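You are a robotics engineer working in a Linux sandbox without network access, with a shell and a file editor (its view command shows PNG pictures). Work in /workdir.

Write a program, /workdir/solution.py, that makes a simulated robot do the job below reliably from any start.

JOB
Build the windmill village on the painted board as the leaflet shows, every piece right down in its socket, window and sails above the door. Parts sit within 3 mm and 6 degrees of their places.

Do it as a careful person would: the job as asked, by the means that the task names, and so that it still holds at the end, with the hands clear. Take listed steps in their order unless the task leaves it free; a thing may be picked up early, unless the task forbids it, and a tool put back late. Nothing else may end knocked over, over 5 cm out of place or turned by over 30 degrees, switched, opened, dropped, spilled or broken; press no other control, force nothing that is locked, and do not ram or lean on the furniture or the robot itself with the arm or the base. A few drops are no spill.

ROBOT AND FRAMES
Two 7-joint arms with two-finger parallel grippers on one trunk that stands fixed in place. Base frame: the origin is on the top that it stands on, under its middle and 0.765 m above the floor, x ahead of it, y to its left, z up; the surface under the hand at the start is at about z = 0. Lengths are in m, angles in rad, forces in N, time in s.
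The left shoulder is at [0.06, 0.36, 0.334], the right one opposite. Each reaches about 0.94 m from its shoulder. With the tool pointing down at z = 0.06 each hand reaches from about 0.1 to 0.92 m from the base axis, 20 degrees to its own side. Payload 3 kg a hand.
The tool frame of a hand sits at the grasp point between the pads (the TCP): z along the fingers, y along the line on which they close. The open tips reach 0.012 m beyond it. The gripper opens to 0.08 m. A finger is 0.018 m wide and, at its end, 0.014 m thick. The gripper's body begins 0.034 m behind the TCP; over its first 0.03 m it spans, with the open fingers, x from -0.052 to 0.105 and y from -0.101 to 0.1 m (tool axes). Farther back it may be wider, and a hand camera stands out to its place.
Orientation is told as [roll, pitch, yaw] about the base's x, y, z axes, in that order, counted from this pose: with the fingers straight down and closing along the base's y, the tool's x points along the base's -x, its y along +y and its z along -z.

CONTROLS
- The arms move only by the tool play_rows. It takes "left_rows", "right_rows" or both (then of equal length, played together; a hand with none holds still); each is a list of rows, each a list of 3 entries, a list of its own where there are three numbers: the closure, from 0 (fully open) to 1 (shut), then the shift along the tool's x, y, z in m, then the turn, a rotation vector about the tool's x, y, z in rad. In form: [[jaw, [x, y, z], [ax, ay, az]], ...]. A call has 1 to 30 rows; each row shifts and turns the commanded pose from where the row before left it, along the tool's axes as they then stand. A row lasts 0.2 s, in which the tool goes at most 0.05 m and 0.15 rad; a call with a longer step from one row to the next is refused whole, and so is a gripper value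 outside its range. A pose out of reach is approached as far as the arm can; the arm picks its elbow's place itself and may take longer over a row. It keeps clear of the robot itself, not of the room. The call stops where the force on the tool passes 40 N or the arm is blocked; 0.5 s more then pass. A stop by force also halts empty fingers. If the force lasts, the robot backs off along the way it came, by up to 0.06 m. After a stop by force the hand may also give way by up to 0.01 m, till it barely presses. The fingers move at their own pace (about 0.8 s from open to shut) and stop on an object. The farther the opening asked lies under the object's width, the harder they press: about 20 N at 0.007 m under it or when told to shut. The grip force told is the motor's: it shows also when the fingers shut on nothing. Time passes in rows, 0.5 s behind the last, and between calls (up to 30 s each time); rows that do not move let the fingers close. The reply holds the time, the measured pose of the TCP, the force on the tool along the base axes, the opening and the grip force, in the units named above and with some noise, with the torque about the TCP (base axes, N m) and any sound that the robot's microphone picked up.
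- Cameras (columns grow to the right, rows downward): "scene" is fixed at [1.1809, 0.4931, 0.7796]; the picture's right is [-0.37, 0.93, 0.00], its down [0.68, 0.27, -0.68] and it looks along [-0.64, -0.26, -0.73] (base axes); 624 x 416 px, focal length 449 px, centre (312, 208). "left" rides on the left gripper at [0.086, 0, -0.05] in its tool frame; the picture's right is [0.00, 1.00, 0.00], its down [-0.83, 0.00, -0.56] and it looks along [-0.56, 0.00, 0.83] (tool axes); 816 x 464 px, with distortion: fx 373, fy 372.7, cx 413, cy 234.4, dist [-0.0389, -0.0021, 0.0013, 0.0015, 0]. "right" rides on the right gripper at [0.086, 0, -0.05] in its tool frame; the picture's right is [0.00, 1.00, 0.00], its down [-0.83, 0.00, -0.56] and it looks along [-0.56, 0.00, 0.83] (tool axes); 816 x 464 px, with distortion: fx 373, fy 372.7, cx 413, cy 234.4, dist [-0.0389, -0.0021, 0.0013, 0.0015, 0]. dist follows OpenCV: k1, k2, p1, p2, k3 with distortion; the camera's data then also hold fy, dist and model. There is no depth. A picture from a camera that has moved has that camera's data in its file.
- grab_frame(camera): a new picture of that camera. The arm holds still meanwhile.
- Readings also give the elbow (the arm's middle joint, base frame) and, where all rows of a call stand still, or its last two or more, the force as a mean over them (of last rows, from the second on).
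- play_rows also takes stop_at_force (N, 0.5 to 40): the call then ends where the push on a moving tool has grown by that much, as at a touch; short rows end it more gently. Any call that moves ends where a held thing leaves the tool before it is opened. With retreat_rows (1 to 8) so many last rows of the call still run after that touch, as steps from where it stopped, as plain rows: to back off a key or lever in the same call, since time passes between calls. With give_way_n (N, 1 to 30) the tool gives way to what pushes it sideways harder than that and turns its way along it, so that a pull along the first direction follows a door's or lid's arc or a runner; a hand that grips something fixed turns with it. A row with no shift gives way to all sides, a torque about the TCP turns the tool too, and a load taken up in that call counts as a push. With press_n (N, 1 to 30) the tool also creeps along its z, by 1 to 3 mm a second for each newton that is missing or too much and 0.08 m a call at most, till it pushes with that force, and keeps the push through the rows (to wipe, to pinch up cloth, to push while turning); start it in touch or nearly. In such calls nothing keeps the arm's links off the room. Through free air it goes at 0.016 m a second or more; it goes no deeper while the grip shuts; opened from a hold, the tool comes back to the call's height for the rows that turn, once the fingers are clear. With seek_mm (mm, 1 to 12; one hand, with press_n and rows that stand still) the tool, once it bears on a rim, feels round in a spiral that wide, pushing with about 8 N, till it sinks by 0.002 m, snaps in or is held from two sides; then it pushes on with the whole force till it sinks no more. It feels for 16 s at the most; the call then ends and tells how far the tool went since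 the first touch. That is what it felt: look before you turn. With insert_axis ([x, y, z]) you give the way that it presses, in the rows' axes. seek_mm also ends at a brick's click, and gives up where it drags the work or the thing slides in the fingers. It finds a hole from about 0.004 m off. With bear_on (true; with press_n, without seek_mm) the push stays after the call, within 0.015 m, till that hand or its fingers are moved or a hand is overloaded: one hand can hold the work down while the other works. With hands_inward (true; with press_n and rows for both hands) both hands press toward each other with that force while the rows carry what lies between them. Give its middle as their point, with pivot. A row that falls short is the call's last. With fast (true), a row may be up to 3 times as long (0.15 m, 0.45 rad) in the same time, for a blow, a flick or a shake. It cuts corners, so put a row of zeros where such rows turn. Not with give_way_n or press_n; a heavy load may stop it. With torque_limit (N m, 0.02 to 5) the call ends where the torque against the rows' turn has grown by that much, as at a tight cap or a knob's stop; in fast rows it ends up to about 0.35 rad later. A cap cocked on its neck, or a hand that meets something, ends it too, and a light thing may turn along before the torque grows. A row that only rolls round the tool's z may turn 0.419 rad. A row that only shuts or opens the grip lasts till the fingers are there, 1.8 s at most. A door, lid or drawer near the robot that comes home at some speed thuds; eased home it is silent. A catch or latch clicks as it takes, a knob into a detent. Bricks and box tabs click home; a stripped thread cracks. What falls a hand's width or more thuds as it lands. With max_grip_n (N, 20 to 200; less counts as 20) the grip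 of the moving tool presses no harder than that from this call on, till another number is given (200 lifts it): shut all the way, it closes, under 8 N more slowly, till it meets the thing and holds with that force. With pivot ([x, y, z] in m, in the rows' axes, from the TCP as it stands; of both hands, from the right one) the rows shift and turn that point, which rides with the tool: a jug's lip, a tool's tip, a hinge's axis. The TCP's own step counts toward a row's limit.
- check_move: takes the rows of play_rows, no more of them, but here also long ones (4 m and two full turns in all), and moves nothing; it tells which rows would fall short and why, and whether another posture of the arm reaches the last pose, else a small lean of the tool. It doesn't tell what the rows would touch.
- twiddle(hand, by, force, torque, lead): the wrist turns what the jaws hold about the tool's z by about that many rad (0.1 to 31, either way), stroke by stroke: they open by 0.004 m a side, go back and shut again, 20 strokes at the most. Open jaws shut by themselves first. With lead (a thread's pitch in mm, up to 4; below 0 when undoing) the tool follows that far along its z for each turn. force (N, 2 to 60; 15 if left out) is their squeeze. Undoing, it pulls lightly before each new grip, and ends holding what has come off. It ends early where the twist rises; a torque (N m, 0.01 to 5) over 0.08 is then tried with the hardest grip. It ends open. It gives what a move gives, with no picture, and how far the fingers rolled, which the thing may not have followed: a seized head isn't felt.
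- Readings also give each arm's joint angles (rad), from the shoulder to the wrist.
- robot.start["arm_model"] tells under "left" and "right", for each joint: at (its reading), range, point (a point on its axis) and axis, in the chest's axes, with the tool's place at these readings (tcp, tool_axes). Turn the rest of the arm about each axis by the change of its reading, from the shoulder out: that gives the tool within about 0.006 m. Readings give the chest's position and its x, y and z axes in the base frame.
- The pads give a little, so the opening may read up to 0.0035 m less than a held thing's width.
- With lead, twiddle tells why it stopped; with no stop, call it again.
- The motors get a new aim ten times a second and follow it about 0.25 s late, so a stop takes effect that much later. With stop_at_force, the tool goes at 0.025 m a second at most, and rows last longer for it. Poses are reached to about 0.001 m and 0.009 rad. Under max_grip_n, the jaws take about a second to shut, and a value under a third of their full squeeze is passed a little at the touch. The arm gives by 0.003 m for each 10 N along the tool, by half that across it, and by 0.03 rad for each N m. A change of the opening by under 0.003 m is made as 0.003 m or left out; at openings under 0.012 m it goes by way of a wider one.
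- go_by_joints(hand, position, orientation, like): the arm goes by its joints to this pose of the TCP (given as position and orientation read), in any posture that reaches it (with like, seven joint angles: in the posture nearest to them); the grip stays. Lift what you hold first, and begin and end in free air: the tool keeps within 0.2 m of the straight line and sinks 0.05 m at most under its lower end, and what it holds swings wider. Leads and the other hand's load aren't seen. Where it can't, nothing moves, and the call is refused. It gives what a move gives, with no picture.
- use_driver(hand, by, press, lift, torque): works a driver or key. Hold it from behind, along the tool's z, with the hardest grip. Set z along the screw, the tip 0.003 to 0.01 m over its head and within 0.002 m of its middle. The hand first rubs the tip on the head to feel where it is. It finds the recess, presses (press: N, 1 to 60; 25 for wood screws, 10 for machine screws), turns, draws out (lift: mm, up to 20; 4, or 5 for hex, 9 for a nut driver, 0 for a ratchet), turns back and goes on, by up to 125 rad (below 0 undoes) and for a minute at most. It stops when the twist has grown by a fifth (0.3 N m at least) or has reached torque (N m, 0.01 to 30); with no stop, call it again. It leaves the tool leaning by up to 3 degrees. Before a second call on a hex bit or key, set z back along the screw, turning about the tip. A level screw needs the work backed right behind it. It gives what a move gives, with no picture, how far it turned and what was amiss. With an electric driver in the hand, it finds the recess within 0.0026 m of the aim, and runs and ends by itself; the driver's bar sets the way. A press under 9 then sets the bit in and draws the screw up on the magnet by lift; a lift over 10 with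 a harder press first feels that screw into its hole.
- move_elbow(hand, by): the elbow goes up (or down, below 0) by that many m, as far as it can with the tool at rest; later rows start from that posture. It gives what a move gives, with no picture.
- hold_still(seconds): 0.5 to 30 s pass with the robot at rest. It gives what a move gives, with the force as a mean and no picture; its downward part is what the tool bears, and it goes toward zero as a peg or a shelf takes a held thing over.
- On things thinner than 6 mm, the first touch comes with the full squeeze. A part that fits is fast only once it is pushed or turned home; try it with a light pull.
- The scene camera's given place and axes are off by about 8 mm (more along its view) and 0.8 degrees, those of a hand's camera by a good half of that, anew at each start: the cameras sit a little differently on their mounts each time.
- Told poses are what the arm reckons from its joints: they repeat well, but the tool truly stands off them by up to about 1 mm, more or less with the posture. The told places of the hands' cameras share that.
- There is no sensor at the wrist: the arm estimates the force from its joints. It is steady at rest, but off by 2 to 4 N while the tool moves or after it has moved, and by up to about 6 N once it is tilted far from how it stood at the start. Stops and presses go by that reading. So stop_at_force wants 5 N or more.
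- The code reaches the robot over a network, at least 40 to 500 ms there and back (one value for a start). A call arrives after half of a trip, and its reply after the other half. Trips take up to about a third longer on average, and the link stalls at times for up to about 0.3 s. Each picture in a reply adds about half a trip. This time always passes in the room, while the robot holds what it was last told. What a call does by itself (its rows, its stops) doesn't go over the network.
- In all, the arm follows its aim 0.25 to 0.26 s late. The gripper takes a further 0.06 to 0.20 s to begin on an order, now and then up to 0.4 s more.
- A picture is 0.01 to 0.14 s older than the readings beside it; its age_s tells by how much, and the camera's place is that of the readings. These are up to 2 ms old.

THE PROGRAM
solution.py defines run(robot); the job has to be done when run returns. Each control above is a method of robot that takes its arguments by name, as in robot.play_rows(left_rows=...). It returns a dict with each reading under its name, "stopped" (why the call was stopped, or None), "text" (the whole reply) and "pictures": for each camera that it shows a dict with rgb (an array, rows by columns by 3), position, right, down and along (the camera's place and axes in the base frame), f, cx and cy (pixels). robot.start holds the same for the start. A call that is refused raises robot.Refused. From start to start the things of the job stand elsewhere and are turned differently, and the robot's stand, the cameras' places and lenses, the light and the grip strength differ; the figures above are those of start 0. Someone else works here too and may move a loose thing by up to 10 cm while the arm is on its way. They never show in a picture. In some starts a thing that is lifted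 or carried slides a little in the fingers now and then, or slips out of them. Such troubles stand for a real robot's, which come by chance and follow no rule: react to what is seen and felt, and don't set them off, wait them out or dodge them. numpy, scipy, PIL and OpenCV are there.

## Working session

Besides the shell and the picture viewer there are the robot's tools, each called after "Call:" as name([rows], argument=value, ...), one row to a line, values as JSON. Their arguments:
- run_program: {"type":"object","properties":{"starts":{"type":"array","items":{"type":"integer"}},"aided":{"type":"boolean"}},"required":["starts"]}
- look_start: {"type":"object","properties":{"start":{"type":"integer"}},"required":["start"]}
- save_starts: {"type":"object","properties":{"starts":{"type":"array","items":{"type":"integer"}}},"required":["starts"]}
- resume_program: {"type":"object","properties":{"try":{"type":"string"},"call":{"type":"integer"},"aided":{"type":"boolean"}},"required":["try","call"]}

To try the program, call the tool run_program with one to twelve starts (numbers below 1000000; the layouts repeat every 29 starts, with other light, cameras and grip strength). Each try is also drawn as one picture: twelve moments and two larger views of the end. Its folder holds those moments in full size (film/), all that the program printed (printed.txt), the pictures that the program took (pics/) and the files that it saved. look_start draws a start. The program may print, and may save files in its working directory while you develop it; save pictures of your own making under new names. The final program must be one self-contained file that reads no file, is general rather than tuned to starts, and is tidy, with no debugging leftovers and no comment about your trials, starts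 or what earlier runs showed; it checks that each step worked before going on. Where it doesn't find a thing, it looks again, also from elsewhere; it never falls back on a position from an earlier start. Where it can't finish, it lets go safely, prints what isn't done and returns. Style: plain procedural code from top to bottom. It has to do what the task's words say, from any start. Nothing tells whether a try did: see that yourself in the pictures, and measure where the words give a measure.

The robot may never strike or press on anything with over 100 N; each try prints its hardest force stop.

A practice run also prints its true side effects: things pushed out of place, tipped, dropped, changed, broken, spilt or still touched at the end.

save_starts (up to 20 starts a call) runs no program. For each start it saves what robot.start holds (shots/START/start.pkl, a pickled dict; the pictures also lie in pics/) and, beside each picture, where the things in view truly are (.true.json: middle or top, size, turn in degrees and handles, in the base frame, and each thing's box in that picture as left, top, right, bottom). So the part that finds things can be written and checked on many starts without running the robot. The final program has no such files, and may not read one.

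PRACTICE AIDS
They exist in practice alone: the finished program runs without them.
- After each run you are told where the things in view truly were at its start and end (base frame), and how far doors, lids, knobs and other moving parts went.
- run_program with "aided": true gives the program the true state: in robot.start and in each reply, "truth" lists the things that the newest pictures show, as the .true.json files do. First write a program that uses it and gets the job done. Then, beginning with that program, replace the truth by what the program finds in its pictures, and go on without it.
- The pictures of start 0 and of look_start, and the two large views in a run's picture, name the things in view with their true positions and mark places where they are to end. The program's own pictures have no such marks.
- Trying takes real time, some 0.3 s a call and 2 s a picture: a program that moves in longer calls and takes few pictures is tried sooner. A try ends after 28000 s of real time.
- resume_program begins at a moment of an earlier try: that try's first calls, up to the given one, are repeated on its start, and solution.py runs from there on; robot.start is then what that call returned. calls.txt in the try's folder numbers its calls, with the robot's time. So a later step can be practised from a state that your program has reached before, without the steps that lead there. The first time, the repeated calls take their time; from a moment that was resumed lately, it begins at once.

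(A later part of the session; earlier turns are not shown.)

```bash
cd /workdir && cat src/j_plan.py
```

```text
# ---------------------------------------------------------------- choosing a grip

PLAY = 13 * MM
LEAST_PLAY = 6 * MM


def openings(tools, widths, play=PLAY):
    """How far to open the jaws round a piece: wider where they close on a slope."""
    return np.minimum(OPEN, widths + play + 0.07 * abs(tools[..., 2, 1]))


def roomy_opening(room, tool, width):
    """The opening with as much play as the things beside the fingers allow."""
    choices = openings(tool, width, np.linspace(PLAY, LEAST_PLAY, 8))
    clear = above(room["fine"], 1, carry(tool, both_fingers(FINGER_FINE, choices))).min(1) > 0
    return choices[clear.argmax() if clear.any() else -1]


def lowest_over(heights, layer, tools, points):
    """For each tool pose, the least height of its points over a layer of a height map."""
    parts = [above(heights, layer, carry(tools[k:k + 200], points if points.ndim == 2 else points[k:k + 200])).min(1)
             for k in range(0, len(tools), 200)]
    return np.concatenate([np.zeros(0)] + parts)


def clears_piece(shape, up, chosen):
    """Those of the chosen grasps that the open hand can take and leave along a direction in the piece."""
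    lying = turned_up(up)
    heights = relief(carry(lying, np.vstack([shape["points"], shape["corners"]])), MM, (1, 4), floor=-1)
    chosen = chosen[shape["grasps"][chosen, :3, 2] @ up < -0.2]
    for points in (HAND_COARSE, HAND_FINE):
        chosen = chosen[lowest_over(heights, 1, lying @ shape["grasps"][chosen], points) > 2.5 * MM]
    fingers = both_fingers(FINGER_FINE, openings(lying @ shape["grasps"][chosen], shape["widths"][chosen]) - 4 * MM)
    return chosen[lowest_over(heights, 0, lying @ shape["grasps"][chosen], fingers) > 0.7 * MM]


def crowding(job, hand, room, tools, widths):
    """A cost for how near the hand comes to other things at these poses; infinite where it would touch."""
    costs = np.zeros(len(tools))
    narrow, wide = openings(tools, widths, LEAST_PLAY), openings(tools, widths)
    tests = [(FINGER_COARSE, narrow, 1, 1.2, np.inf), (HAND_COARSE, None, 2, 5, np.inf), (FINGER_FINE, widths, 0, 1, np.inf),
             (FINGER_FINE, narrow, 1, 1.2, np.inf), (HAND_FINE, None, 2, 5, np.inf),
             (FINGER_FINE, wide, 1, 1.2, 1), (FINGER_COARSE, wide, 2, 3, 0.7), (HAND_COARSE, None, 3, 12, 1)]
    for points, jaws, layer, margin, cost in tests:
        free = np.flatnonzero(np.isfinite(costs))
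        if jaws is not None:
            points = both_fingers(points, jaws[free])
        costs[free[lowest_over(room["fine"], layer, tools[free], points) < margin * MM]] += cost
    free = np.flatnonzero(np.isfinite(costs))
    gaps = gap_to_robot(job, hand, carry(tools[free], HAND_COARSE[::6])).min(1, initial=1)
    costs[free] += np.where(gaps > 0.015, np.clip(2 - gaps / 0.025, 0, 2), np.inf)
    return costs


def awkwardness(hand, tools):
    """The strain of the easiest posture for each tool pose; infinite out of reach."""
    costs = np.full(len(tools), np.inf)
    index, joints = postures(hand, tools, 60)
    np.minimum.at(costs, index, strain(joints))
    return costs


def stance_costs(job, hand, room, tools, widths):
    costs = crowding(job, hand, room, tools, widths) + 2 * np.arccos(np.clip(-tools[:, 2, 2], -1, 1)) ** 2
    for failed in job["failed"]:
        unlike = (abs(tools - failed)[:, :3] / (0.3, 0.3, 0.3, 0.02)).max((1, 2))
        costs += 3 * (unlike < 1) + 8 * (unlike < 0.3)
    free = np.isfinite(costs)
    costs[free] += awkwardness(hand, tools[free])
    return costs


def hover_posture(job, hand, tool, way, room, carried):
    """A posture in free air from which the tool gets to its pose against that way, or None."""
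    there = best_posture(job, hand, tool[None], [0], room, gap=0.012)
    backed = np.array([shift(way * min(d, 0.05) + Z * max(0, d - 0.05)) @ tool for d in np.arange(0.03, 0.26, 0.01)])
    if there is None or above(room["fine"], 1, carry(backed[:3], HAND_COARSE)).min() < 3 * MM:
        return None
    hover = backed[in_free_air(shift(-5 * MM * Z) @ backed, room, carried)][:1]
    found = best_posture(job, hand, hover, [0], room, there[1], gap=0.012)
    if found is None or abs(found[1] - there[1]).max() > 0.9:
        return None
    if reach_to(nearer_hand(tool[:3, 3]), tool[:3, 3]) < 0.3:
        if any("no clear posture" in verdict_on(job, hand, target) for target in (tool, hover[0])):
            return None
    return found[1]


def middle_of(job, name):
    return carry(job["poses"][name], job["kit"][name]["middle"])


def seat_of(job, name):
    """Where a piece belongs: over what it stands on as that is, and turned as the board is."""
    shape = job["kit"][name]
    if shape["on"] is None:
        return job["board"] @ shape["seat"]
    seat = job["poses"][shape["on"]] @ shape["seat"]
    return pose(job["board"][:3, :3], seat[:3, 3]) if shape["mark"] else seat


def way_out(job, name):
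    """The direction in which a piece lifts off: along its axis where it may stand in a hole, and away from a pedestal."""
    T, seat, middle = job["poses"][name], seat_of(job, name), middle_of(job, name)
    if norm(T[:3, 3] - seat[:3, 3]) < 0.015 and T[:3, 2] @ seat[:3, 2] > 0.95:
        return seat[:3, 2]
    outward = (middle - SHOULDER[nearer_hand(middle)]) * (1, 1, 0)
    if norm(outward) < 0.155:
        return unit(Z + 0.7 * unit(outward))
    return T[:3, 2] if np.cos(12 * DEG) < T[2, 2] < np.cos(3 * DEG) else Z


def pick_costs(job, hand, name):
    """The cost of each grasp on a piece as it lies."""
    shape, T = job["kit"][name], job["poses"][name]
    costs = np.full(len(shape["grasps"]), np.inf)
    chosen = clears_piece(shape, way_out(job, name) @ T[:3, :3], np.arange(len(costs)))
    costs[chosen] = stance_costs(job, hand, surroundings(job, name), T @ shape["grasps"][chosen], shape["widths"][chosen])
    return costs + shape["costs"]


def pick_posture(job, hand, name, grasp, room):
    shape = job["kit"][name]
    tool = job["poses"][name] @ shape["grasps"][grasp]
    return hover_posture(job, hand, tool, way_out(job, name), room, hand_points(openings(tool, shape["widths"][grasp])))


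def spins_of(shape):
    return np.array([turn(Z * 2 * np.pi * k / shape["alike"]) for k in range(shape["alike"])])


def plan_seating(job, hand, name, socket, at_pick):
    """A grasp that serves both where the piece lies and in a socket, with the piece's spin there; or None."""
    shape, seat = job["kit"][name], seat_of(job, socket)
    room, whole = surroundings(job, name), surroundings(job)
    chosen = clears_piece(shape, Z, np.flatnonzero(np.isfinite(at_pick)))
    spins = spins_of(shape)
    spin, grasp = (grid.ravel() for grid in np.meshgrid(np.arange(len(spins)), chosen))
    spun = spins[spin] @ shape["grasps"][grasp]
    _, first, same = np.unique((spun + 1e-7).round(4).reshape(-1, 16) + 0, axis=0, return_index=True, return_inverse=True)
    at_seat = stance_costs(job, hand, room, seat @ spun[first], shape["widths"][grasp[first]])
    if shape["mark"]:
        at_seat += 1.5 * (1 + spun[first, 1, 0])
    costs = at_pick[grasp] + at_seat[same]
    for _ in range(80):
        if not np.isfinite(costs).any():
            break
        k = costs.argmin()
        load = hand_points(shape["widths"][grasp[k]], shape, inv(shape["grasps"][grasp[k]]))
        joints = pick_posture(job, hand, name, grasp[k], whole)
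        if joints is None:
            at_pick[grasp[k]] = costs[grasp == grasp[k]] = np.inf
        elif hover_posture(job, hand, seat @ spun[k], seat[:3, 2], room, load) is None:
            costs[same == same[k]] = np.inf
        else:
            return {"grasp": grasp[k], "joints": joints, "socket": socket, "spin": spins[spin[k]]}
    return None


def free_spots(job, hand, room, radius):
    """Places on the bare table with that much room round them, the handiest first."""
    spots = carry(job["board"], box(np.arange(-0.4, 0.4, 0.02), np.arange(-0.4, 0.3, 0.02), (0,))) * (1, 1, 0)
    things = room["fine"]["corner"] + np.argwhere(room["fine"]["layers"][0].max(2) > 6 * MM) * room["fine"]["cell"]
    space = cKDTree(things).query(spots[:, :2], [12])[0][:, 0]
    seen = np.vstack([job["clutter"], carry(job["board"], BOARD_POINTS)])[:, :2]
    ways = lathe([(1, 0)], 24)[:, :2]
    inside = (np.percentile(seen @ ways.T, 99.5, axis=0) - spots[:, :2] @ ways.T).min(1)
    costs = norm(spots - job["board"][:3, 3], axis=1) - 3 * np.minimum(space, 0.11) - 2 * np.minimum(inside, 0.12)
    for side in (hand, nearer_hand(job["board"][:3, 3])):
        costs += 3 * np.maximum(0, abs(norm(spots[:, :2] - SHOULDER[side][:2], axis=1) - 0.5) - 0.13)
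    kept = []
    for k in np.argsort(costs):
        if space[k] > radius and inside[k] > 0.06 and all(norm(spots[k] - other) > 0.035 for other in kept):
            kept.append(spots[k])
    return kept[:8]


def ways_to_lay(shape, grasps, at_pick):
    """Poses on the table that the hand can give a piece: (grasps, poses, costs), cheap where it ends upright."""
    leans = np.array([pose(FINGERS_DOWN) @ turn(Y * a * DEG) for a in np.arange(-75, 76, 7.5)])
    lean, grasp = (grid.ravel() for grid in np.meshgrid(np.arange(len(leans)), np.flatnonzero(np.isfinite(at_pick))))
    laid = leans[lean] @ inv(grasps[grasp])
    lowest = (laid[:, 2, :3] @ shape["hull"].T).min(1) + laid[:, 2, 3]
    laid[:, :3, 3] -= np.c_[carry(laid, shape["middle"][None])[:, 0, :2], lowest]
    under_hand = np.minimum(carry(leans, HAND_FINE)[..., 2].min(1) - 8 * MM,
                            carry(leans, FINGER_FINE)[..., 2].min(1) - 3 * MM)
    up = UPS.query(laid[:, 2, :3])[1]
    rest = shape["rest"][up]
    tipping = np.arccos(np.clip((laid[:, 2, :3] * UPS.data[rest]).sum(1), -1, 1))
    costs = (at_pick[grasp] + 2 * np.arccos(-leans[lean, 2, 2]) ** 2 + 12 * np.arccos(UPS.data[rest, 2])
             + 5 * tipping + 150 * (shape["heights"][up] - shape["heights"][rest]))
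    return grasp, laid, np.where(under_hand[lean] < lowest, np.inf, costs)


def resting_plans(job, hand, name, grasps, widths, at_pick):
    """Yields ways to lay the piece on a free spot with one of these grasps, the most nearly upright first."""
    shape, joints = job["kit"][name], None
    room, whole = surroundings(job, name), surroundings(job)
    spots = free_spots(job, hand, room, shape["radius"] + 5 * MM)
    if not spots or not np.isfinite(at_pick).any():
        return
    grasp, laid, costs = ways_to_lay(shape, grasps, at_pick)
    places = np.array([shift(spot) @ turn(Z * a * DEG) for spot in spots for a in range(0, 360, 30)])
    for _ in range(150):
        k = costs.argmin()
        if np.isinf(costs[k]):
            break
        costs[k] = np.inf
        if not job["held"]:
            if not len(clears_piece(shape, laid[k, 2, :3], grasp[k:k + 1])):
                continue
            joints = pick_posture(job, hand, name, grasp[k], whole)
            if joints is None:
                costs[grasp == grasp[k]] = np.inf
                continue
        poses, held = places @ laid[k], grasps[grasp[k]]
        there = stance_costs(job, hand, room, poses @ held, np.full(len(poses), widths[grasp[k]]))
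        there += np.arange(len(poses)) // 12 * 0.2 + job["chance"].random(len(poses))
        load = hand_points(widths[grasp[k]], shape, inv(held))
        for n in np.argsort(there)[:20]:
            if np.isfinite(there[n]) and hover_posture(job, hand, poses[n] @ held, Z, room, load) is not None:
                yield {"grasp": grasp[k], "joints": joints, "socket": None, "pose": poses[n]}


def plan_to_socket(job, hand, name, at_pick):
    """A plan that takes a piece to its seat, or a lying tree to a free hole where it can be gripped anew; or None."""
    spare = [tree for tree in TREES if name in TREES and tree != name and tree not in job["seated"]]
    for socket in [name] + spare * int(job["poses"][name][2, 2] < 0.9):
        plan = plan_seating(job, hand, name, socket, at_pick)
        if plan:
            return plan
    return None


def leads_on(job, name, T):
    """Whether a piece that is laid down at this pose could be taken to a socket from there."""
    hand = nearer_hand(job["board"][:3, 3])
    later = dict(job, poses={**job["poses"], name: settled(job["kit"][name], T)})
    return plan_to_socket(later, hand, name, pick_costs(later, hand, name)) is not None


def plan_move(job, hand, name):
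    """The next move for a piece: into a socket, else to where it can be gripped anew; or None."""
    shape, at_pick = job["kit"][name], pick_costs(job, hand, name)
    plan = None if name in job["unmarked"] else plan_to_socket(job, hand, name, at_pick)
    if plan:
        return plan
    for resting in itertools.islice(resting_plans(job, hand, name, shape["grasps"], shape["widths"], at_pick), 40):
        if leads_on(job, name, resting["pose"]):
            return resting
        plan = plan or resting
    return plan
```

```bash
cd /workdir && cat src/c_pieces.py && cat dev/dbg.py dev/t2.py
```

```text
def round_pinches(*rings):
    """Pinches (middle, closing direction, width, cost) all round a piece, from (height, width, cost)."""
    return [((0, 0, z), turns(2, a * DEG) @ X, width, cost) for z, width, cost in rings for a in range(0, 180, 15)]


def flat_pinches(*pinches):
    """These pinches, and as a last resort the same with the jaws 15 degrees askew to each side."""
    askew = [(middle, carry(inv(turned_up(across)), way), width, cost + 6)
             for middle, across, width, cost in pinches for way in lathe([(np.sin(15 * DEG), np.cos(15 * DEG))], 4)]
    return list(pinches) + askew


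def grasps_of(pinches):
    """All the ways to hold a piece: the tool's poses in the piece's frame, the widths and the costs."""
    leans = [(turn(Y * a * DEG) @ shift(Z * reach * MM), extra) for a in np.arange(0, 360, 7.5)
             for reach, extra in ((4, 0.1), (0, 0), (-3, 0.1), (-6, 0.4), (-8.5, 1))]
    stack, extras = (np.array(column) for column in zip(*leans))
    grasps = [(shift(np.array(middle) * MM) @ inv(turned_up(side * across)) @ turn(X * 90 * DEG) @ stack,
               np.full(len(stack), width * MM), cost + extras)
              for middle, across, width, cost in pinches for side in (1, -1)]
    return [np.concatenate(column) for column in zip(*grasps)]


def closes_cleanly(shape, grasps, widths):
    """Whether the closing fingers stay off all of a piece but what they are to pinch."""
    corner = shape["corners"].min(0) - 3 * MM
    size = ((shape["corners"].max(0) - corner) / MM).astype(int) + 4
    cells = corner + (np.indices(size).reshape(3, -1).T + 0.5) * MM
    taken = np.isfinite(shape["tree"].query(cells, distance_upper_bound=1.3 * MM)[0]).reshape(size)
    clean = []
    for k in range(0, len(grasps), 500):
        points = carry(grasps[k:k + 500], both_fingers(FINGER_FINE, widths[k:k + 500] + 6 * MM))
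        at = np.clip(((points - corner) / MM).astype(int), 0, size - 1)
        clean.append(~taken[at[..., 0], at[..., 1], at[..., 2]].any(1))
    return np.concatenate(clean)


UPS = cKDTree(np.vstack([sphere(3000), np.eye(3), -np.eye(3)]))


def tumbling(solids, hull):
    """For each direction that may point up in a piece, its centre's height and the direction it tips over to."""
    bulk = np.array([ConvexHull(body["corners"]).volume for body in solids])
    centre = bulk @ np.array([body["corners"].mean(0) for body in solids]) / bulk.sum()
    heights = ((centre - hull) @ UPS.data.T).max(0)
    near = UPS.query(UPS.data, 19)[1]
    lower = near[np.arange(UPS.n), (heights[near] + 0.1 * MM * (np.arange(19) > 0)).argmin(1)]
    for _ in range(8):
        lower = lower[lower]
    return heights, lower


def comes_to_rest(shape, up):
    return UPS.data[shape["rest"][UPS.query(up)[1]]]


def settled(shape, T):
    """The pose that a piece falls into when it is let go on the table."""
    middle = carry(T, shape["middle"])
    T = shift(middle) @ turned_up(T[:3, :3] @ comes_to_rest(shape, T[2, :3])) @ shift(-middle) @ T
    return shift(-Z * carry(T, shape["hull"])[:, 2].min()) @ T


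def piece(solids, mouth, alike, pinches, on=None, depth=8.7, mark=None):
    """A piece with what it stands on, its socket's mouth and depth, and in how many turns it looks alike."""
    shape = shape_of(solids)
    mouth = mouth if np.ndim(mouth) == 2 else shift(np.array(mouth) * MM)
    shape.update(on=on, seat=mouth @ shift(-Z * depth * MM), depth=depth * MM, alike=alike, mark=mark,
                 hull=shape["corners"][ConvexHull(shape["corners"]).vertices])
    shape["ragged"] = any(body["colour"] in (COLOURS["cypress"], COLOURS["olive"]) for body in solids)
    grasps, widths, costs = grasps_of(pinches)
    clean = closes_cleanly(shape, grasps, widths)
    shape.update(grasps=grasps[clean], widths=widths[clean], costs=costs[clean])
    shape["heights"], shape["rest"] = tumbling(solids, shape["hull"])
    shape["tippy"] = np.ptp(shape["hull"][shape["hull"][:, 2] < 0.1 * MM, 1]) < 8 * MM
    return shape


TREES = ("tall cypress", "short cypress", "olive tree")


def build_kit():
    """The pieces in the leaflet's order."""
    return {
        "tower foot": piece(tower_foot(), (-45, 40, 0), 1, round_pinches((47, 55, 0), (14, 58, 2)), mark="blue"),
        "tower top": piece(tower_top(), (0, 0, 60), 1, round_pinches((39, 53, 0), (16, 54, 2)), "tower foot", 8, "blue"),
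        "mill roof": piece(mill_roof(), (0, 0, 50), 1, round_pinches((13.5, 57, 0)), "tower top", 8, "wood"),
        "tall cypress": piece(cypress(125), (22, 68, 0), ROUND, round_pinches((52, 26, 0), (72, 25, 0.2), (92, 21, 0.5))),
        "short cypress": piece(cypress(85), (-103, 66, 0), ROUND, round_pinches((40, 26, 0), (50, 25, 0.1), (60, 23, 0.5))),
        "olive tree": piece(olive_tree(), (95, 50, 0), ROUND, round_pinches((51, 49, 0), (9, 8, 1))),
        "sail cross": piece(sail_cross(), AXLE_MOUTH, 4, [((0, 0, 41), across, 16, 0) for across in (X, Y)]
                            + round_pinches((41, 16, 4), (9, 7, 3)), "mill roof", 23),
        "stone well": piece(stone_well(), (-83, -48, 0), ROUND, round_pinches((28, 34, 0), (8, 32, 2))),
        "well roof": piece(well_roof(), (-83, -48, 0), 2,
                           flat_pinches(((0, 0, 59), Y, 31, 1.5), ((0, -8, 60), X, 58, 1.5), ((0, 8, 60), X, 58, 1.5))
                           + [((0, 0, 62), X, 58, 0), ((-25, 0, 28), X, 6, 4), ((25, 0, 28), X, 6, 4)]),
        "stone bridge": piece(stone_bridge(), (58, -45, 0), 2,
                              flat_pinches(((0, 0, 25), Y, 24, 0)) + [((0, 0, z), X, 60, 1) for z in (11, 19)]
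                              + [((x, 0, 18), Y, 24, 1.5) for x in (-22, 22)]),
        "donkey": piece(clay_donkey(), (-11, -50, 0), 1,
                        flat_pinches(((-2.8, 0, 37), Y, 23, 0)) + [((0, 0, 6), X, 46, 1), ((5, 0, 38), X, 49, 2)]
                        + [((-2.8, 0, 36), turns(2, a * DEG) @ Y, 23, 1) for a in (-38, 38)]
                        + [((x, 0, 7), Y, 19.4, 1.5) for x in (-15, 5)])}


import glob,pickle,time,sys,os
for f in sorted(glob.glob('/workdir/src/*.py')): exec(compile(open(f).read(),f,'exec'))
np.set_printoptions(precision=2, suppress=True, linewidth=170)
from off import sheet, grid
def overlay(view,items,centre=None,size=370,radius=None,text=''):
    shape,T=items[0]
    c,d=project(view,carry(T,shape['middle']) if centre is None else centre)
    r=(radius or shape['radius'])*1.1*view['lens'][0,0]/d;k=size/(2*r)
    A=np.array([[k,0,size/2-k*c[0]],[0,k,size/2-k*c[1]]])
    if view['pose'][2,1]>0: A=np.array([[-1,0,size],[0,-1,size]])@np.vstack([A,[0,0,1]])
    im=cv2.warpAffine(np.ascontiguousarray(view['image'][:,:,::-1]),A,(size,size),flags=cv2.INTER_CUBIC)
    for (shape,T),col in zip(items,[(0,255,0),(255,0,255),(255,255,0),(0,255,255)]*5):
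        rims,b=outline(view,shape,T,[],500)
        for p,bb in zip(project(view,carry(T,rims[:,0]))[0]@A[:,:2].T+A[:,2],b):
            cv2.circle(im,(int(p[0]*16),int(p[1]*16)),14,col,-1,cv2.LINE_AA,4)
    for cc,t in (((0,0,0),3),((255,255,255),1)): cv2.putText(im,text,(3,14),0,.45,cc,t)
    return im
import json
def loadpic(path,mount=np.eye(4)):
    p=json.load(open(path[:-4]+'.json')); p['rgb']=cv2.imread(path)[:,:,::-1]
    return view_of(p,mount)
def truth_of(start):
    out={}
    for f in glob.glob(f'/workdir/shots/{start}/pics/*.true.json'):
        for t in json.load(open(f))['things']: out[t['name']]=t
    return out
def topmap(cloud,px=.0012,zmax=.09,lo=None,hi=None):
    lo=cloud[:,:2].min(0) if lo is None else np.array(lo); hi=cloud[:,:2].max(0) if hi is None else np.array(hi)
    w,h=((hi-lo)/px).astype(int)+2
    a=np.zeros((h,w,3),np.uint8);b=a.copy()
    c=cloud[((cloud[:,:2]>lo)&(cloud[:,:2]<hi)).all(1)];c=c[np.argsort(c[:,2])]
    cm=cv2.applyColorMap(np.arange(256,dtype=np.uint8)[None],cv2.COLORMAP_TURBO)[0]
    u=((c[:,0]-lo[0])/px).astype(int);v=((hi[1]-c[:,1])/px).astype(int)
    for du,dv in ((1,1),(0,1),(1,0),(0,0)):
        if c.shape[1]>3: a[v+dv,u+du]=np.clip(c[:,5:2:-1],0,255)
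        b[v+dv,u+du]=cm[np.clip((c[:,2]+.005)/zmax*255,0,255).astype(int)]
    return a,b
TRUE={"tower foot":"mill tower foot","tower top":"mill tower top","olive tree":"little olive tree","donkey":"clay donkey"}
def vs_truth(shape,T,t):
    return np.r_[(carry(T,shape['middle'])-t['centre'])*1000,np.arccos(np.clip(T[2,2],-1,1))/DEG-t['tilt'],(np.arctan2(T[1,0],T[0,0])/DEG-t['yaw']+180)%360-180].round(1)
def loadov(path):
    name,T,small,poses,board=pickle.load(open(path,'rb'))
    views=[dict(v,image=cv2.imdecode(v['image'],1),fingers=[(FINGER,t) for t in v['fingers']]) for v in small]
    return name,T,views,poses,board
def loadjob(path):
    job=pickle.load(open('/workdir/runs/'+path,'rb')); job['kit']=build_kit(); job.setdefault('lost',{}); job['robot']=type('R',(),{'check_move':lambda s,**k:{'text':''}})(); return job
def roommap(room,c,r=.09,zmax=.05,px=740):
    h=room['fine'];g=np.mgrid[-r:r:px*1j,-r:r:px*1j];P=np.dstack([c[0]+g[1],c[1]-g[0],0*g[0]])
    return cv2.applyColorMap(np.clip(-above(h,0,P)/zmax*255,0,255).astype(np.uint8),cv2.COLORMAP_TURBO)
def why(job,hand,name):
    shape,T=job['kit'][name],job['poses'][name]; room=surroundings(job,name)
    chosen=clears_piece(shape,way_out(job,name)@T[:3,:3],np.arange(len(shape['grasps'])))
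    tools=T@shape['grasps'][chosen];w=shape['widths'][chosen]
    for ww in np.unique(w):
        k=w==ww
        f=lowest_over(room['fine'],1,tools[k],both_fingers(FINGER_FINE,np.minimum(OPEN,w[k]+PLAY)))*1000
        f0=lowest_over(room['fine'],0,tools[k],both_fingers(FINGER_FINE,w[k]))*1000
        h=lowest_over(room['fine'],2,tools[k],HAND_FINE)*1000
        print('w',ww,'clear',k.sum(),'finger best',f.max().round(1),(f>1.5).sum(),'closed',(f0>1).sum(),'hand',(h>5).sum(),'crowd',np.isfinite(crowding(job,hand,room,tools[k],w[k])).sum(),'stance',np.isfinite(stance_costs(job,hand,room,tools[k],w[k])).sum())
    print('spots',np.round(free_spots(job,hand,room,shape['radius']+.005),2)[:,:2].tolist() if free_spots(job,hand,room,shape['radius']+.005) else None)
def upgrade(job):
    job.setdefault('lost',{})
    if 'hanging' not in job:
        points=job['tall'];job["tall"], crown = points[points[:, 2] <= 0.29], points[points[:, 2] > 0.29]
        stems = np.r_[np.median(crown[:, :2], axis=0), 0.15] - crown
        job["tall"] = np.vstack([job["tall"], crown + 0.45 * stems])
        job["hanging"] = np.vstack([crown] + [crown + share * stems - 0.06 * Z for share in (0, 0.2, 0.35)])
    return job
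def tilt(T): return round(np.arccos(np.clip(T[2,2],-1,1))/DEG)
def show(job,name,r):
    if not r: return print(name,'NO PLAN')
    sh=job['kit'][name];G=sh['grasps'][r['grasp']];T=seat_of(job,r['socket'])@r['spin'] if r['socket'] else r['pose']
    print(name,'->',r['socket'] or 'rest %s t%d'%(T[:2,3]*1000,tilt(T)),'w',round(sh['widths'][r['grasp']]*1000),'at',G[:3,3]*1000,'tilts',180-tilt(job['poses'][name]@G),180-tilt(T@G))
    return T
import sys; sys.path.insert(0,'/workdir/dev')
from dbg import *
job=loadjob(sys.argv[1]+'.pkl'); name=sys.argv[3]; t=time.time(); show(job,name,plan_move(job,sys.argv[2],name)); print(time.time()-t)
```

```bash
cd /workdir && cat src/f_move.py && cat dev/hooks.py
```

```text
# ---------------------------------------------------------------- moving the arms and taking pictures

def tool_pose(job, hand):
    axes = Rotation.from_euler("xyz", job["reading"][hand + "_orientation"]).as_matrix() @ FINGERS_DOWN
    return pose(axes, job["reading"][hand + "_position"])


def rows_between(start, end, opening, step):
    twist, way = turn_of(inv(start) @ end), end[:3, 3] - start[:3, 3]
    count = max(1, int(np.ceil(max(norm(way) / step, norm(twist) / 0.1))))
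    return [[float(1 - opening / OPEN), ((start @ turn(twist * k / count))[:3, :3].T @ way / count).tolist(),
             (twist / count).tolist()] for k in range(count)]


def glide(job, hand, target, step=0.02, **options):
    """Moves the tool in a straight line; False if it was stopped or fell short."""
    rows = rows_between(job["aim"][hand], target, job["opening"][hand], step)
    for first in range(0, len(rows), 30):
        job["reading"] = job["robot"].play_rows(**{hand + "_rows": rows[first:first + 30]}, **options)
        if job["reading"]["stopped"]:
            break
    got = tool_pose(job, hand)
    arrived = not job["reading"]["stopped"] and norm(got[:3, 3] - target[:3, 3]) < 5 * MM
    way = unit(target[:3, 3] - job["aim"][hand][:3, 3])
    on_line = shift(way * (way @ (got[:3, 3] - target[:3, 3]))) @ target
    astray = norm(on_line[:3, 3] - got[:3, 3]) > 3 * MM or norm(turn_of(inv(got) @ target)) > 0.03
    job["aim"][hand] = target if arrived else got if astray else on_line
    return arrived


def verdict_on(job, hand, target):
    """What the robot says of a straight move to a pose, without making it."""
    change = inv(job["aim"][hand]) @ target
    row = [1 - job["opening"][hand] / OPEN, change[:3, 3].tolist(), turn_of(change).tolist()]
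    return job["robot"].check_move(**{hand + "_rows": [row]})["text"]


def settle(job, hand, target):
    """Brings the tool to a pose, then takes out most of what the joints' friction has left of the way."""
    arrived = glide(job, hand, target, 0.01)
    for _ in range(3):
        miss = target[:3, 3] - tool_pose(job, hand)[:3, 3]
        if not arrived or norm(miss) < 0.45 * MM:
            break
        arrived = glide(job, hand, shift(0.6 * miss) @ job["aim"][hand])
    return arrived


def set_jaws(job, hand, opening, **options):
    job["opening"][hand] = float(np.clip(opening, 0, OPEN))
    rows = rows_between(np.eye(4), np.eye(4), job["opening"][hand], 1) * 2
    job["reading"] = job["robot"].play_rows(**{hand + "_rows": rows}, **options)
    return job["reading"][hand + "_width"]


def holding(job):
    held = job["held"]
    return job["reading"][held["hand"] + "_width"] > max(1.5 * MM, held["width"] - 12 * MM)


def swing(job, hand, goal, splits=4):
    """Moves by the joints; in parts, where the tool would stray from a straight line or the robot finds no way."""
    start, T = joints_of(job, hand), tool_at(hand, goal)
    track = tool_at(hand, np.linspace(start, goal, 15))[:, :3, 3]
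    bulge = norm(track - np.linspace(track[0], track[-1], 15), axis=1).max()
    sag = min(track[0, 2], track[-1, 2]) - track[:, 2].min()
    if not splits or (bulge < 0.1 and sag < 0.02 and abs(goal - start).max() < 2.2):
        angles = Rotation.from_matrix(T[:3, :3] @ FINGERS_DOWN).as_euler("xyz")
        with suppress(job["robot"].Refused):
            job["reading"] = job["robot"].go_by_joints(hand=hand, position=T[:3, 3].tolist(),
                                                       orientation=angles.tolist(), like=goal.tolist())
            job["aim"][hand] = tool_pose(job, hand) if job["reading"]["stopped"] else T
            return not job["reading"]["stopped"]
    return splits > 0 and swing(job, hand, (start + goal) / 2, splits - 1) and swing(job, hand, goal, splits - 1)


def rise_clear(job, hand, room):
    """Lifts the tool straight up until it and its load are in free air."""
    rises = np.arange(0, 0.3, 0.01)
    tools = np.array([shift(rise * Z) @ job["aim"][hand] for rise in rises])
    first = in_free_air(tools, room, carried_points(job, hand)).argmax()
    if first:
        glide(job, hand, shift(0.01 * Z) @ tools[first])


def travel(job, hand, goal, room):
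    rise_clear(job, hand, room)
    for attempt in range(3):
        stops = route(job, hand, goal, room, attempt > 0)
        if stops is None:
            return False
        if all(swing(job, hand, joints) for joints in stops):
            return True
        if job["held"] and not holding(job):
            break
    return False


def park(job, hand):
    """Folds an arm up over its pedestal, turned away from the work where there is room."""
    room = surroundings(job)
    for away in (1.0, 0.6, 0.3, 0.0, -0.4):
        joints = np.array([-away, -0.85, 0, 2.4, 0, 1.6, 0])
        clear = arm_gap(job, hand, joints[None], room, HAND_COARSE)[0] > 0.03
        roomy = above(room["coarse"], 2, carry(tool_at(hand, joints), HAND_COARSE)).min() > 0.08
        if clear and roomy and travel(job, hand, joints, room):
            return


def take_turn(job, hand):
    """Lets this hand work, with the other one out of its way."""
    if job["working"] != hand:
        job["working"] = hand
        park(job, HANDS[hand == "left"])


def view_of(picture, mount=np.eye(4)):
    lens = np.array([[picture["f"], 0, picture["cx"]], [0, picture.get("fy", picture["f"]), picture["cy"]], [0, 0, 1.0]])
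    axes = Rotation.from_matrix(np.array([picture["right"], picture["down"], picture["along"]]).T).as_matrix()
    image = cv2.undistort(np.asarray(picture["rgb"], np.uint8), lens, np.array(picture.get("dist", np.zeros(5)), float))
    return {"image": image, "lens": lens, "pose": pose(axes, picture["position"]) @ mount,
            "gain": np.ones(3, np.float32), "fingers": []}


def snap(job, hand):
    """A picture from a hand's camera, taken with the arm at rest."""
    job["reading"] = job["robot"].hold_still(seconds=0.5)
    view = view_of(job["robot"].grab_frame(camera=hand)["pictures"][hand], job["mount"].get(hand, np.eye(4)))
    view["tool"] = tool_pose(job, hand)
    view["gain"] = job["gain"].get(hand, view["gain"])
    half = shift(Y * (job["reading"][hand + "_width"] / 2 - 0.5 * MM))
    view["fingers"] = [(FINGER, view["tool"] @ turn(Z * a) @ half) for a in (0, np.pi)]
    return view


def bearing(azimuth, elevation):
    """The way that a camera looks, for a compass angle and an angle below the horizon (degrees)."""
    return turns(2, azimuth * DEG) @ turns(1, elevation * DEG) @ X


def bearings(elevations, every=45):
    return [bearing(a, e) for e in elevations for a in range(0, 360 if e < 90 else 1, every)]


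def camera_poses(target, ways, distances, rolls=range(0, 360, 30)):
    poses = []
    for way, distance, roll in itertools.product(ways, distances, rolls):
        right = unit(np.cross(Z, way + 1e-6 * X))
        poses.append(pose(np.c_[right, np.cross(way, right), way], target - distance * way) @ turn(Z * roll * DEG))
    return np.array(poses)


def bring_camera(job, hand, cameras, costs, room):
    """Takes the hand's camera to the cheapest of these poses that the arm can get to."""
    tools = cameras @ inv(job["camera"][hand] @ job["mount"].get(hand, np.eye(4)))
    points = carry(tools, carried_points(job, hand))
    usable = (above(room["coarse"], 0, points).min(1) > 0.025) & (norm(tools[:, :3, 3] - SHOULDER[hand], axis=1) < 0.93)
    for _ in range(3):
        found = best_posture(job, hand, tools[usable], np.asarray(costs)[usable], room, gap=0.035)
        if found is None:
            return False
        if travel(job, hand, found[1], room):
            return True
        usable[np.flatnonzero(usable)[found[0]]] = False
    return False




# ======== DEV HOOKS (not in final)
import time as _time, pickle as _pickle, os as _os, traceback as _tb
np.set_printoptions(precision=1,suppress=True,linewidth=200)
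_t0=_time.time(); _S={'n':0,'ov':0,'job':None}
class _Done(BaseException): pass
class _Skip(BaseException): pass
def _log(*a):
    with open('log.txt','a') as f: print('%4d c%d'%(_time.time()-_t0,_S['n']),*a,file=f)
def _six(T): return ' '.join('%.1f'%v for v in np.r_[T[:3,3]*1000,turn_of(T)/DEG])
def _tilt(T): return round(np.arccos(np.clip(T[2,2],-1,1))/DEG)
class _Robot:
    def __init__(s,r): s._r=r; s.start=r.start; s.Refused=r.Refused
    def __getattr__(s,n):
        f=getattr(s._r,n)
        def g(**k):
            try: out=f(**k)
            except s.Refused as e: _log('   REFUSED',n,str(e)[:30],*([joints_of(_S['job'],k['hand']).round(2).tolist(),np.round(k['like'],2).tolist()] if 'like' in k and _S['job'] else [])); raise
            if n=='go_by_joints' and _S['job']:
                q0,q1,q2=joints_of(_S['job'],k['hand']),np.array(k['like']),np.array(out[k['hand']+'_joint angles'])
                with open('swings.txt','a') as f_: print(_S['n'],int(k['hand']=='right'),*np.r_[q0,q1,q2,out['time_s']-_S['job']['reading']['time_s']].round(3),file=f_)
                if abs(q1-q2).max()>.3: _log('   ASTRAY',q0.round(2).tolist(),q1.round(2).tolist(),q2.round(2).tolist())
            if n!='check_move': _S['n']+=1
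            elif 'no clear' in out['text']: _S['noclear']=_S.get('noclear',0)+1
            if out.get('stopped'):
                h=k.get('hand') or ('left' if 'left_rows' in k else 'right')
                j=_S['job'];hd=j and j['held']
                if j and 'changed by as' not in out['stopped']: _pickle.dump({k:v for k,v in j.items() if k not in('robot','kit')},open('stop%d.pkl'%_S['n'],'wb'))
                d=inv(seat_of(j,hd['name']))@tool_pose({'reading':out},h)@hd['pose'] if hd else None
                _log('   touch' if 'changed by as' in out['stopped'] else '   STOP '+n+' '+out['stopped'][:120],d[:3,3]*1000 if hd and norm(d[:3,3])<.04 else np.array(out[h+'_position'])*1000)
            for key in out:
                if 'sound' in key or 'heard' in key: _log('   SOUND',n,out[key])
            return out
        return g
def _overlay(view,shape,T,text,size=300):
    c,d=project(view,carry(T,shape['middle'])); r=shape['radius']*1.15*view['lens'][0,0]/d;k=size/(2*r)
    A=np.array([[k,0,size/2-k*c[0]],[0,k,size/2-k*c[1]]])
    if view['pose'][2,1]>0: A=np.array([[-1,0,size],[0,-1,size]])@np.vstack([A,[0,0,1]])
    im=cv2.warpAffine(np.ascontiguousarray(view['image'][:,:,::-1]),A,(size,size),flags=cv2.INTER_CUBIC)
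    rims,b=outline(view,shape,T,[],250)
    for p in project(view,carry(T,rims[:,0]))[0]@A[:,:2].T+A[:,2]: cv2.circle(im,(int(p[0]*16),int(p[1]*16)),12,(0,255,0),-1,cv2.LINE_AA,4)
    for cc,t in (((0,0,0),3),((255,255,255),1)): cv2.putText(im,text,(3,14),0,.45,cc,t)
    return im
def _wrap(name,after,before=None):
    f=globals()[name]
    def g(*a,**k):
        b=before(*a,**k) if before else None
        r=f(*a,**k)
        try: after(r,b,*a,**k)
        except Exception: _log('hook error',name,_tb.format_exc()[-300:])
        return r
    globals()[name]=g
def _keep(kind,name,shape,T,views,score):
    _os.makedirs('ov',exist_ok=True)
    for i,v in enumerate(views): cv2.imwrite('ov/%04d_%d_%s_%s.jpg'%(_S['n'],i,kind,name.replace(' ','')),_overlay(v,shape,T,'c%d %s %.2f'%(_S['n'],kind,score)))
    small=[dict(v,image=cv2.imencode('.jpg',v['image'],[1,97])[1],fingers=[t for _,t in v['fingers']]) for v in views]
    _pickle.dump((name,T,small,dict(_S['job']['poses']),_S['job']['board']),open('ov/%04d_%s_%s.pkl'%(_S['n'],kind,name.replace(' ','')),'wb'))
def _a(r,b,shape,views,prior,*a): _S['prev']=_S.get('fit'); _S['fit']=(r[0],r[1],views,prior)
_wrap('best_fit',_a)
def _a(r,b,job,hand,name):
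    T,s,views,_=_S['fit']; _keep('look',name,job['kit'][name],T,views,s); e=seat_error(job,name)
    _log(' look',hand[0],name,r,'%.2f'%s,len(views),'mid',carry(T,job['kit'][name]['middle'])*1000,'tilt',_tilt(T),'UNMARKED'*(name in job['unmarked']),'err %.1f %.1f %.1f'%(e[0]/MM,e[1]/MM,e[2]/DEG) if e[0]<.02 else '')
_wrap('look_closely',_a)
def _a(r,b,job,view):
    h=job['held']; _keep('held',h['name'],job['kit'][h['name']],view['tool']@h['pose'],[view],_S['prev'][1])
    d=h['pose']@inv(b)
    if not r or norm(d[:3,3])>_OPT.get('quiet',1)*.001 or norm(turn_of(d))>_OPT.get('quiet',1)*1.2*DEG:
        _log('   held',r,'%.2f %.2f'%(_S['prev'][1],_S['fit'][1]) if _S['fit'][2][0] is view else 'skin','d',_six(d),'w %.1f'%(job['reading'][h['hand']+'_width']*1000))
_wrap('see_held',_a,lambda job,view:job['held']['pose'].copy())
def _a(r,b,job,view):
    d=inv(b)@job['board']
    if not r or norm(d[:3,3])>.0015: _log('   board',r,_six(d))
_wrap('follow_board',_a,lambda job,view:job['board'])
def _a(r,b,job,hand,name):
    if not r:
        _pickle.dump({k:v for k,v in job.items() if k not in('robot','kit')},open('noplan%d.pkl'%_S['n'],'wb')); return _log('  NO PLAN',hand,name)
    sh=job['kit'][name];G=sh['grasps'][r['grasp']];T=seat_of(job,r['socket'])@r['spin'] if r['socket'] else r['pose']
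    _log('  plan',hand[0],r['socket'] or 'rest %s t%d'%(T[:2,3]*1000,_tilt(T)),'w',round(sh['widths'][r['grasp']]*1000),'at',G[:3,3]*1000,'tilts',180-_tilt(job['poses'][name]@G),180-_tilt(T@G))
_wrap('plan_move',_a)
def _a(r,b,job,hand,name):
    if len(job['failed'])>b or _S.get('noclear'): _log('  approach',bool(r),'refused',len(job['failed'])-b,'no-clear',_S.pop('noclear',0))
_wrap('approach',_a,lambda job,*a:len(job['failed']))
_wrap('pick',lambda r,b,job,hand,*a: r or _log('  PICK FAILED fit %.2f'%_S['fit'][1]))
_wrap('insert',lambda r,b,*a: r or _log('  INSERT FAILED'))
_wrap('lay_down',lambda r,b,*a: r or _log('  LAY FAILED'))
_wrap('travel',lambda r,b,*a: r or _log('  TRAVEL FAILED'))
_wrap('find_board',lambda r,b,*a: _log('  FIND BOARD',r))
def _b(job,way):
    h=job['held']; d=inv(seat_of(job,h['name']))@tool_pose(job,h['hand'])@h['pose']
    if norm(d[:3,3])<.03: _log('   release at',_six(d))
    if _OPT.get('press') and norm(d[:3,3])<.03:
        job['reading']=job['robot'].play_rows(**{h['hand']+'_rows':[[1,[0,0,0],[0,0,0]]]*10},press_n=18,insert_axis=(-way@job['aim'][h['hand']][:3,:3]).tolist())
        _log('   pressed',job['reading']['text'][-200:].replace(chr(10),' ') if 'click' in job['reading']['text'] else '');see_held(job,snap(job,h['hand']))
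        _log('   after press',_six(inv(seat_of(job,h['name']))@tool_pose(job,h['hand'])@h['pose']))
_wrap('let_go',lambda *a:0,_b)
_wrap('calibrate',lambda r,b,job,hand: _log('calibrate',hand,r,r and _six(job['mount'][hand]),'board',_six(job['board'])))
def _a(r,b,job,scans,names):
    _log('recognise',len(scans),'scans; missing',[n for n in names if n not in job['poses']])
    if len(names)>3 or any(n not in job['poses'] for n in names): _pickle.dump(({k:v for k,v in job.items() if k not in('robot','kit')},[(v,c.astype(np.float32)) for v,c in scans]),open('scan%d.pkl'%_S['n'],'wb'))
_wrap('recognise',_a)
def _b(job,name):
    _pickle.dump({k:v for k,v in job.items() if k not in('robot','kit')},open('job%d.pkl'%_S['n'],'wb')); _log('==',name); _S['t']=_time.time()
    if name==_OPT.get('until'): raise _Done()
_wrap('set_piece',lambda *a:0,_b)
_sp=set_piece; _S['skipped']=[]
def set_piece(job,name):
    job['seated'][:]=[n for n in job['seated'] if n not in _S['skipped']]
    if name in _S['skipped']: return False
    try: r=(job['kit'][name]['on'] not in _S['skipped']) and _sp(job,name)
    except _Skip: r=False
    if not r:
        _log('GAVE UP',name)
        if name in job['seated']: return False
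        _S['skipped'].append(name)
    return True
def _b(*a):
    if _time.time()-_S.get('t',_t0)>_OPT.get('limit',900)+400*(not a[0]['seated']) and not a[0]['held']: _log('TIME LIMIT'); raise _Skip()
_wrap('snap',lambda *a:0,_b)
_begin=begin
def begin(robot):
    if 'job' in _OPT:
        job=_pickle.load(open(_OPT['job'],'rb')); job.update(robot=robot,kit=build_kit()); job.setdefault('lost',{}); _S['n']=int(_OPT['job'].split('job')[-1][:-4])
    else: job=_begin(robot)
    _S['job']=job
    return job
_run=run
def run(robot):
    try: _run(_Robot(robot))
    except _Done: pass
    except Exception: _log(_tb.format_exc()); raise
    _log('end')
def _a(r,b,prior,T):
    if abs(prior['spread'][2]-.0025)<1e-9 and abs(prior['spread'][0]-.0003)<1e-9 and _S.get('fit') and _S['fit'][0] is T: _log('   roof %.1f score %.2f'%(r[2]*1000,_S['fit'][1]))
_wrap('departure',_a)
```

```bash
cd /workdir && cat src/e_room.py && grep -n "olive" -A3 runs/020_start65/log.txt | head -60
```

```text
# ---------------------------------------------------------------- keeping clear of things

def crust(hulls, spacing):
    """Points on the faces and edges of convex hulls."""
    solids = [solid(hull) for hull in hulls]
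    edges = [np.linspace(a, b, int(norm(b - a) / spacing) + 2) for s in solids for a, b, _, _ in s["edges"]]
    points = np.vstack([s["corners"] for s in solids] + edges + [skin_points(s, spacing)[:, :3] for s in solids])
    return points[thin_out(points, spacing)]


HAND_HULLS = [np.vstack([box((-19, 19), (-98, 98), (-34,)), box((-21, 21), (-103, 103), (-45, -110))]),
              box((-52, -28), (-17, 17), (-46, -86)), lathe([(34, -88), (45, -112), (45, -150)], 12),
              slab([(86, -47), (107, -66), (90, -87), (68, -68)], (-18, 18)),
              slab([(20, -86), (20, -100), (80, -80), (76, -68)], (-7, 7)), box((-28, 28), (-96, 96), (-112, -150))]
FINGER_HULLS = [box((-9, 9), (0, 14.5), (12, -9)),
                np.vstack([box((-9, 9), (2, 15), (-9,)), box((-10.5, 10.5), (6, 27), (-24, -34))])]
HAND_FINE, HAND_COARSE = crust(HAND_HULLS, 8 * MM), crust(HAND_HULLS, 15 * MM)
FINGER_FINE, FINGER_COARSE = crust(FINGER_HULLS, 4 * MM), crust(FINGER_HULLS, 12 * MM)
FINGER = joined([solid(hull) for hull in FINGER_HULLS])
POST_BALLS = np.array([(0, 0, 0.03, 0.06), (-0.02, 0, 0.1, 0.09)] + [(0, 0, z, 0.045) for z in np.arange(0.2, 0.9, 0.06)])


def both_fingers(points, opening):
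    """One finger's points as both fingers', for one opening or for an array of them."""
    moved = points + np.multiply.outer(opening / 2, Y)[..., None, :]
    return np.concatenate([moved, moved * (1, -1, 1)], -2)


def relief(points, cell, spreads, floor=0.0, hanging=np.zeros((0, 3))):
    """A height map of points, with the top and underside of hanging ones, in layers widened by so many cells."""
    both = np.vstack([points, hanging])[:, :2]
    corner = both.min(0) - (max(spreads) + 2) * cell
    heights = np.full((*(((both.max(0) - corner) / cell).astype(int) + max(spreads) + 3), 3), (floor, -9, -9), np.float32)
    for k, some in enumerate((points, hanging, hanging * (1, 1, -1))):
        np.maximum.at(heights[..., k], tuple(((some[:, :2] - corner) / cell).astype(int).T), some[:, 2].astype(np.float32))
    discs = [(np.hypot(*np.mgrid[-n:n + 1, -n:n + 1]) < n + 0.5).astype(np.uint8) for n in spreads]
    return {"corner": corner, "cell": cell, "layers": [cv2.dilate(heights, disc) for disc in discs]}


def above(heights, layer, points):
    """How high points lie over a layer of a height map, or how far under what hangs there."""
    grid = heights["layers"][layer]
    i, j = (np.clip(((points[..., k] - heights["corner"][k]) / heights["cell"]).astype(int), 0, grid.shape[k] - 1)
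            for k in (0, 1))
    z, there = points[..., 2], grid.reshape(-1, 3).take(i * grid.shape[1] + j, axis=0)
    return np.minimum(z - there[..., 0], np.maximum(z - there[..., 1], -there[..., 2] - z))


def surroundings(job, without=None):
    """Height maps of all that is known to be on the table, but for one piece."""
    points = [job["clutter"], job["tall"], carry(job["board"], BOARD_POINTS)]
    points += [carry(T, job["kit"][name]["points"]) for name, T in {**job["lost"], **job["poses"]}.items() if name != without]
    points = np.vstack(points)
    return {"fine": relief(points, 2 * MM, (0, 1, 3, 6), hanging=job["hanging"]),
            "coarse": relief(points, 10 * MM, (2, 5, 8), hanging=job["hanging"])}


def joints_of(job, hand):
    return np.array(job["reading"][hand + "_joint angles"])


def gap_to_balls(points, middles, radii):
    """For stacks of points and of balls, the distance from each point to the nearest ball."""
    squares = ((points ** 2).sum(-1)[..., None] + (middles ** 2).sum(-1)[..., None, :]
               - 2 * points @ np.swapaxes(middles, -1, -2))
    return (np.sqrt(np.maximum(squares, 0)) - radii).min(-1)


def gap_to_robot(job, hand, points):
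    """The distance from points to the pedestals of both arms, to the post and to the other arm."""
    other = HANDS[hand == "left"]
    frames = link_frames(other, joints_of(job, other))
    on_hand = [(0, -0.07, -0.07), (0, 0.07, -0.07), (0, 0, -0.04), (0.07, 0, -0.07)]
    middles = np.vstack([arm_balls(frames), carry(frames[6], on_hand), POST_BALLS[:, :3]])
    gap = gap_to_balls(points, middles, np.r_[ARM_BALLS[:, 4], [0.07] * 4, POST_BALLS[:, 3]] + 0.02)
    for shoulder in SHOULDER.values():
        pedestal = np.interp(points[..., 2], (0.02, 0.07, 0.2, 0.33, 0.4), (0.078, 0.092, 0.072, 0.072, -0.1))
        gap = np.minimum(gap, norm(points[..., :2] - shoulder[:2], axis=-1) - pedestal)
    return gap


def arm_gap(job, hand, joints, room, carried):
    """For a stack of postures, the least gap between the arm and the room, or the robot and itself."""
    frames = link_frames(hand, joints)
    balls, radii = arm_balls(frames), ARM_BALLS[:, 4]
    points = carry(frames[:, 6], carried)
    gaps = [above(room["coarse"], k, balls[:, 4:]) - np.sqrt(np.maximum(0, radii[4:] ** 2 - aside ** 2))
            for k, aside in enumerate((0, 0.015, 0.045))]
    gaps += [gap_to_robot(job, hand, balls[:, 5:]) - radii[5:], gap_to_robot(job, hand, points),
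             gap_to_balls(points, balls[:, :12], radii[:12]),
             gap_to_balls(balls[:, 11:], balls[:, :4], radii[:4]) - radii[11:]]
    return np.hstack(gaps).min(1)


def hand_points(opening, shape=None, held=None):
    """Points that cover a hand, its fingers and a piece that it holds, in the tool's frame."""
    points = [HAND_COARSE, both_fingers(FINGER_COARSE, np.float64(opening))]
    if shape:
        points.append(carry(held, shape["points"][thin_out(shape["points"], 10 * MM)]))
    return np.vstack(points)


def carried_points(job, hand):
    held = job["held"]
    load = (job["kit"][held["name"]], held["pose"]) if held and held["hand"] == hand else ()
    return hand_points(job["reading"][hand + "_width"], *load)


def in_free_air(tools, room, carried):
    return above(room["fine"], 3, carry(tools, carried)).min(-1) > 0.012


def best_posture(job, hand, tools, costs, room, near=None, carried=HAND_COARSE, gap=0.025):
    """The cheapest clear posture for any of the tool poses: (index of the pose, joints), or None."""
    index, joints = postures(hand, tools)
    cost = np.asarray(costs)[index] + strain(joints)
    cost += 0.2 * norm(joints - joints_of(job, hand), axis=1) if near is None else 3 * norm(joints - near, axis=1)
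    order = np.argsort(cost)[:3000]
    for first in range(0, len(order), 60):
        batch = order[first:first + 60]
        clear = batch[arm_gap(job, hand, joints[batch], room, carried) > gap]
        if len(clear):
            return index[clear[0]], joints[clear[0]]
    return None


def leg_is_clear(job, hand, start, end, room, carried):
    """Whether a straight line of joints keeps its distance, or at least comes no nearer than it begins."""
    joints = np.linspace(start, end, int(norm(end - start) / 0.03) + 3)
    for every in (8, 1):
        if not in_free_air(tool_at(hand, joints[1:-1:every]), room, carried).all():
            return False
        gaps = arm_gap(job, hand, joints[::2 * every], room, carried)
        if gaps.min() < min(0.012, gaps[0] - 0.002):
            return False
    return True


def route(job, hand, goal, room, detour):
    """Postures that lead to the goal through free air, each in a straight line of joints from the last."""
    start, carried = joints_of(job, hand), carried_points(job, hand)
    if not detour and leg_is_clear(job, hand, start, goal, room, carried):
        return [goal]
    stops = []
    for joints, rise in itertools.product((start, goal), (0.05, 0.12, 0.22)):
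        T = tool_at(hand, joints)
        outward = unit((T[:3, 3] - SHOULDER[hand]) * (1, 1, 0))
        raised = np.array([shift(rise * (Z + k * outward)) @ T for k in (0, -0.5, 0.5)])
        found = best_posture(job, hand, raised, (0, 0.2, 0.2), room, joints, carried)
        if found:
            stops.append(found[1])
    for round_ in range(5):
        shares = job["chance"].random((24, 1))
        random = start + shares * (goal - start) + job["chance"].normal(0, 0.15 + 0.12 * round_, (24, 7))
        random += job["chance"].random((24, 1)) * ((0, -0.2, 0, 2.0, 0, 1.3, 0) - random) * (0, 1, 0.5, 1, 0, 1, 0)
        random = np.clip(random, JOINT_LOW + 0.1, JOINT_HIGH - 0.1)
        tools = tool_at(hand, random)
        good = in_free_air(tools, room, carried) & (arm_gap(job, hand, random, room, carried) > 0.03)
        stops += list(random[good & (tools[:, 2, 3] < 0.65) & (tools[:, 0, 3] > 0)])
        nodes = np.array([start, goal] + stops)
        lengths = norm(nodes[:, None] - nodes, axis=2) + 0.2
        queue = [(lengths[0, k] + lengths[k, 1], [0, k]) for k in range(2, len(nodes))]
        reached = {0}
        while queue:
            queue.sort(reverse=True)
            estimate, path = queue.pop()
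            last = path[-1]
            if last in reached or not leg_is_clear(job, hand, nodes[path[-2]], nodes[last], room, carried):
                continue
            if last == 1:
                return list(nodes[path[1:]])
            reached.add(last)
            queue += [(estimate - lengths[last, 1] + lengths[last, k] + lengths[k, 1], path + [k])
                      for k in range(len(nodes)) if k not in reached]
    return None


46:1167 c707 == olive tree
47:1186 c718  look r olive tree False 0.35 3 mid [528.8 115.1  34.5] tilt 7  
48-1288 c767 recognise 3 scans; missing ['well roof']
49:1336 c782  look r olive tree True 0.76 3 mid [440.5 143.   32.7] tilt 164  
50-1362 c782   plan r rest [432.2 139.7] t82 w 8 at [0. 0. 9.] tilts 40 45
51:1440 c820  look r olive tree False 0.46 3 mid [405.1 125.3  21.8] tilt 82  
52-1529 c870 recognise 3 scans; missing ['well roof']
53:1553 c880  look r olive tree True 0.77 2 mid [412.7 132.3  16.1] tilt 67  
54-1578 c880   plan r rest [397.1 209.3] t68 w 49 at [ 8.4  0.  49.9] tilts 33 30
55:1629 c910  look r olive tree True 0.75 2 mid [379.3 185.3  16.2] tilt 67  
56-1653 c910   plan r rest [408.5 197.9] t68 w 49 at [ 0.  0. 51.] tilts 30 30
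57:1709 c938  look r olive tree True 0.78 2 mid [380.2 185.2  15.9] tilt 67  
58-1734 c938   plan r rest [397.1 209.3] t68 w 49 at [ 3.   0.  50.6] tilts 31 30
59-1782 c962 TIME LIMIT
60:1782 c962 GAVE UP olive tree
61-1782 c962 == sail cross
62-1808 c975  look l sail cross False 0.49 3 mid [719.9 259.9  18.9] tilt 13  
63-1883 c1020 recognise 3 scans; missing ['well roof']
```

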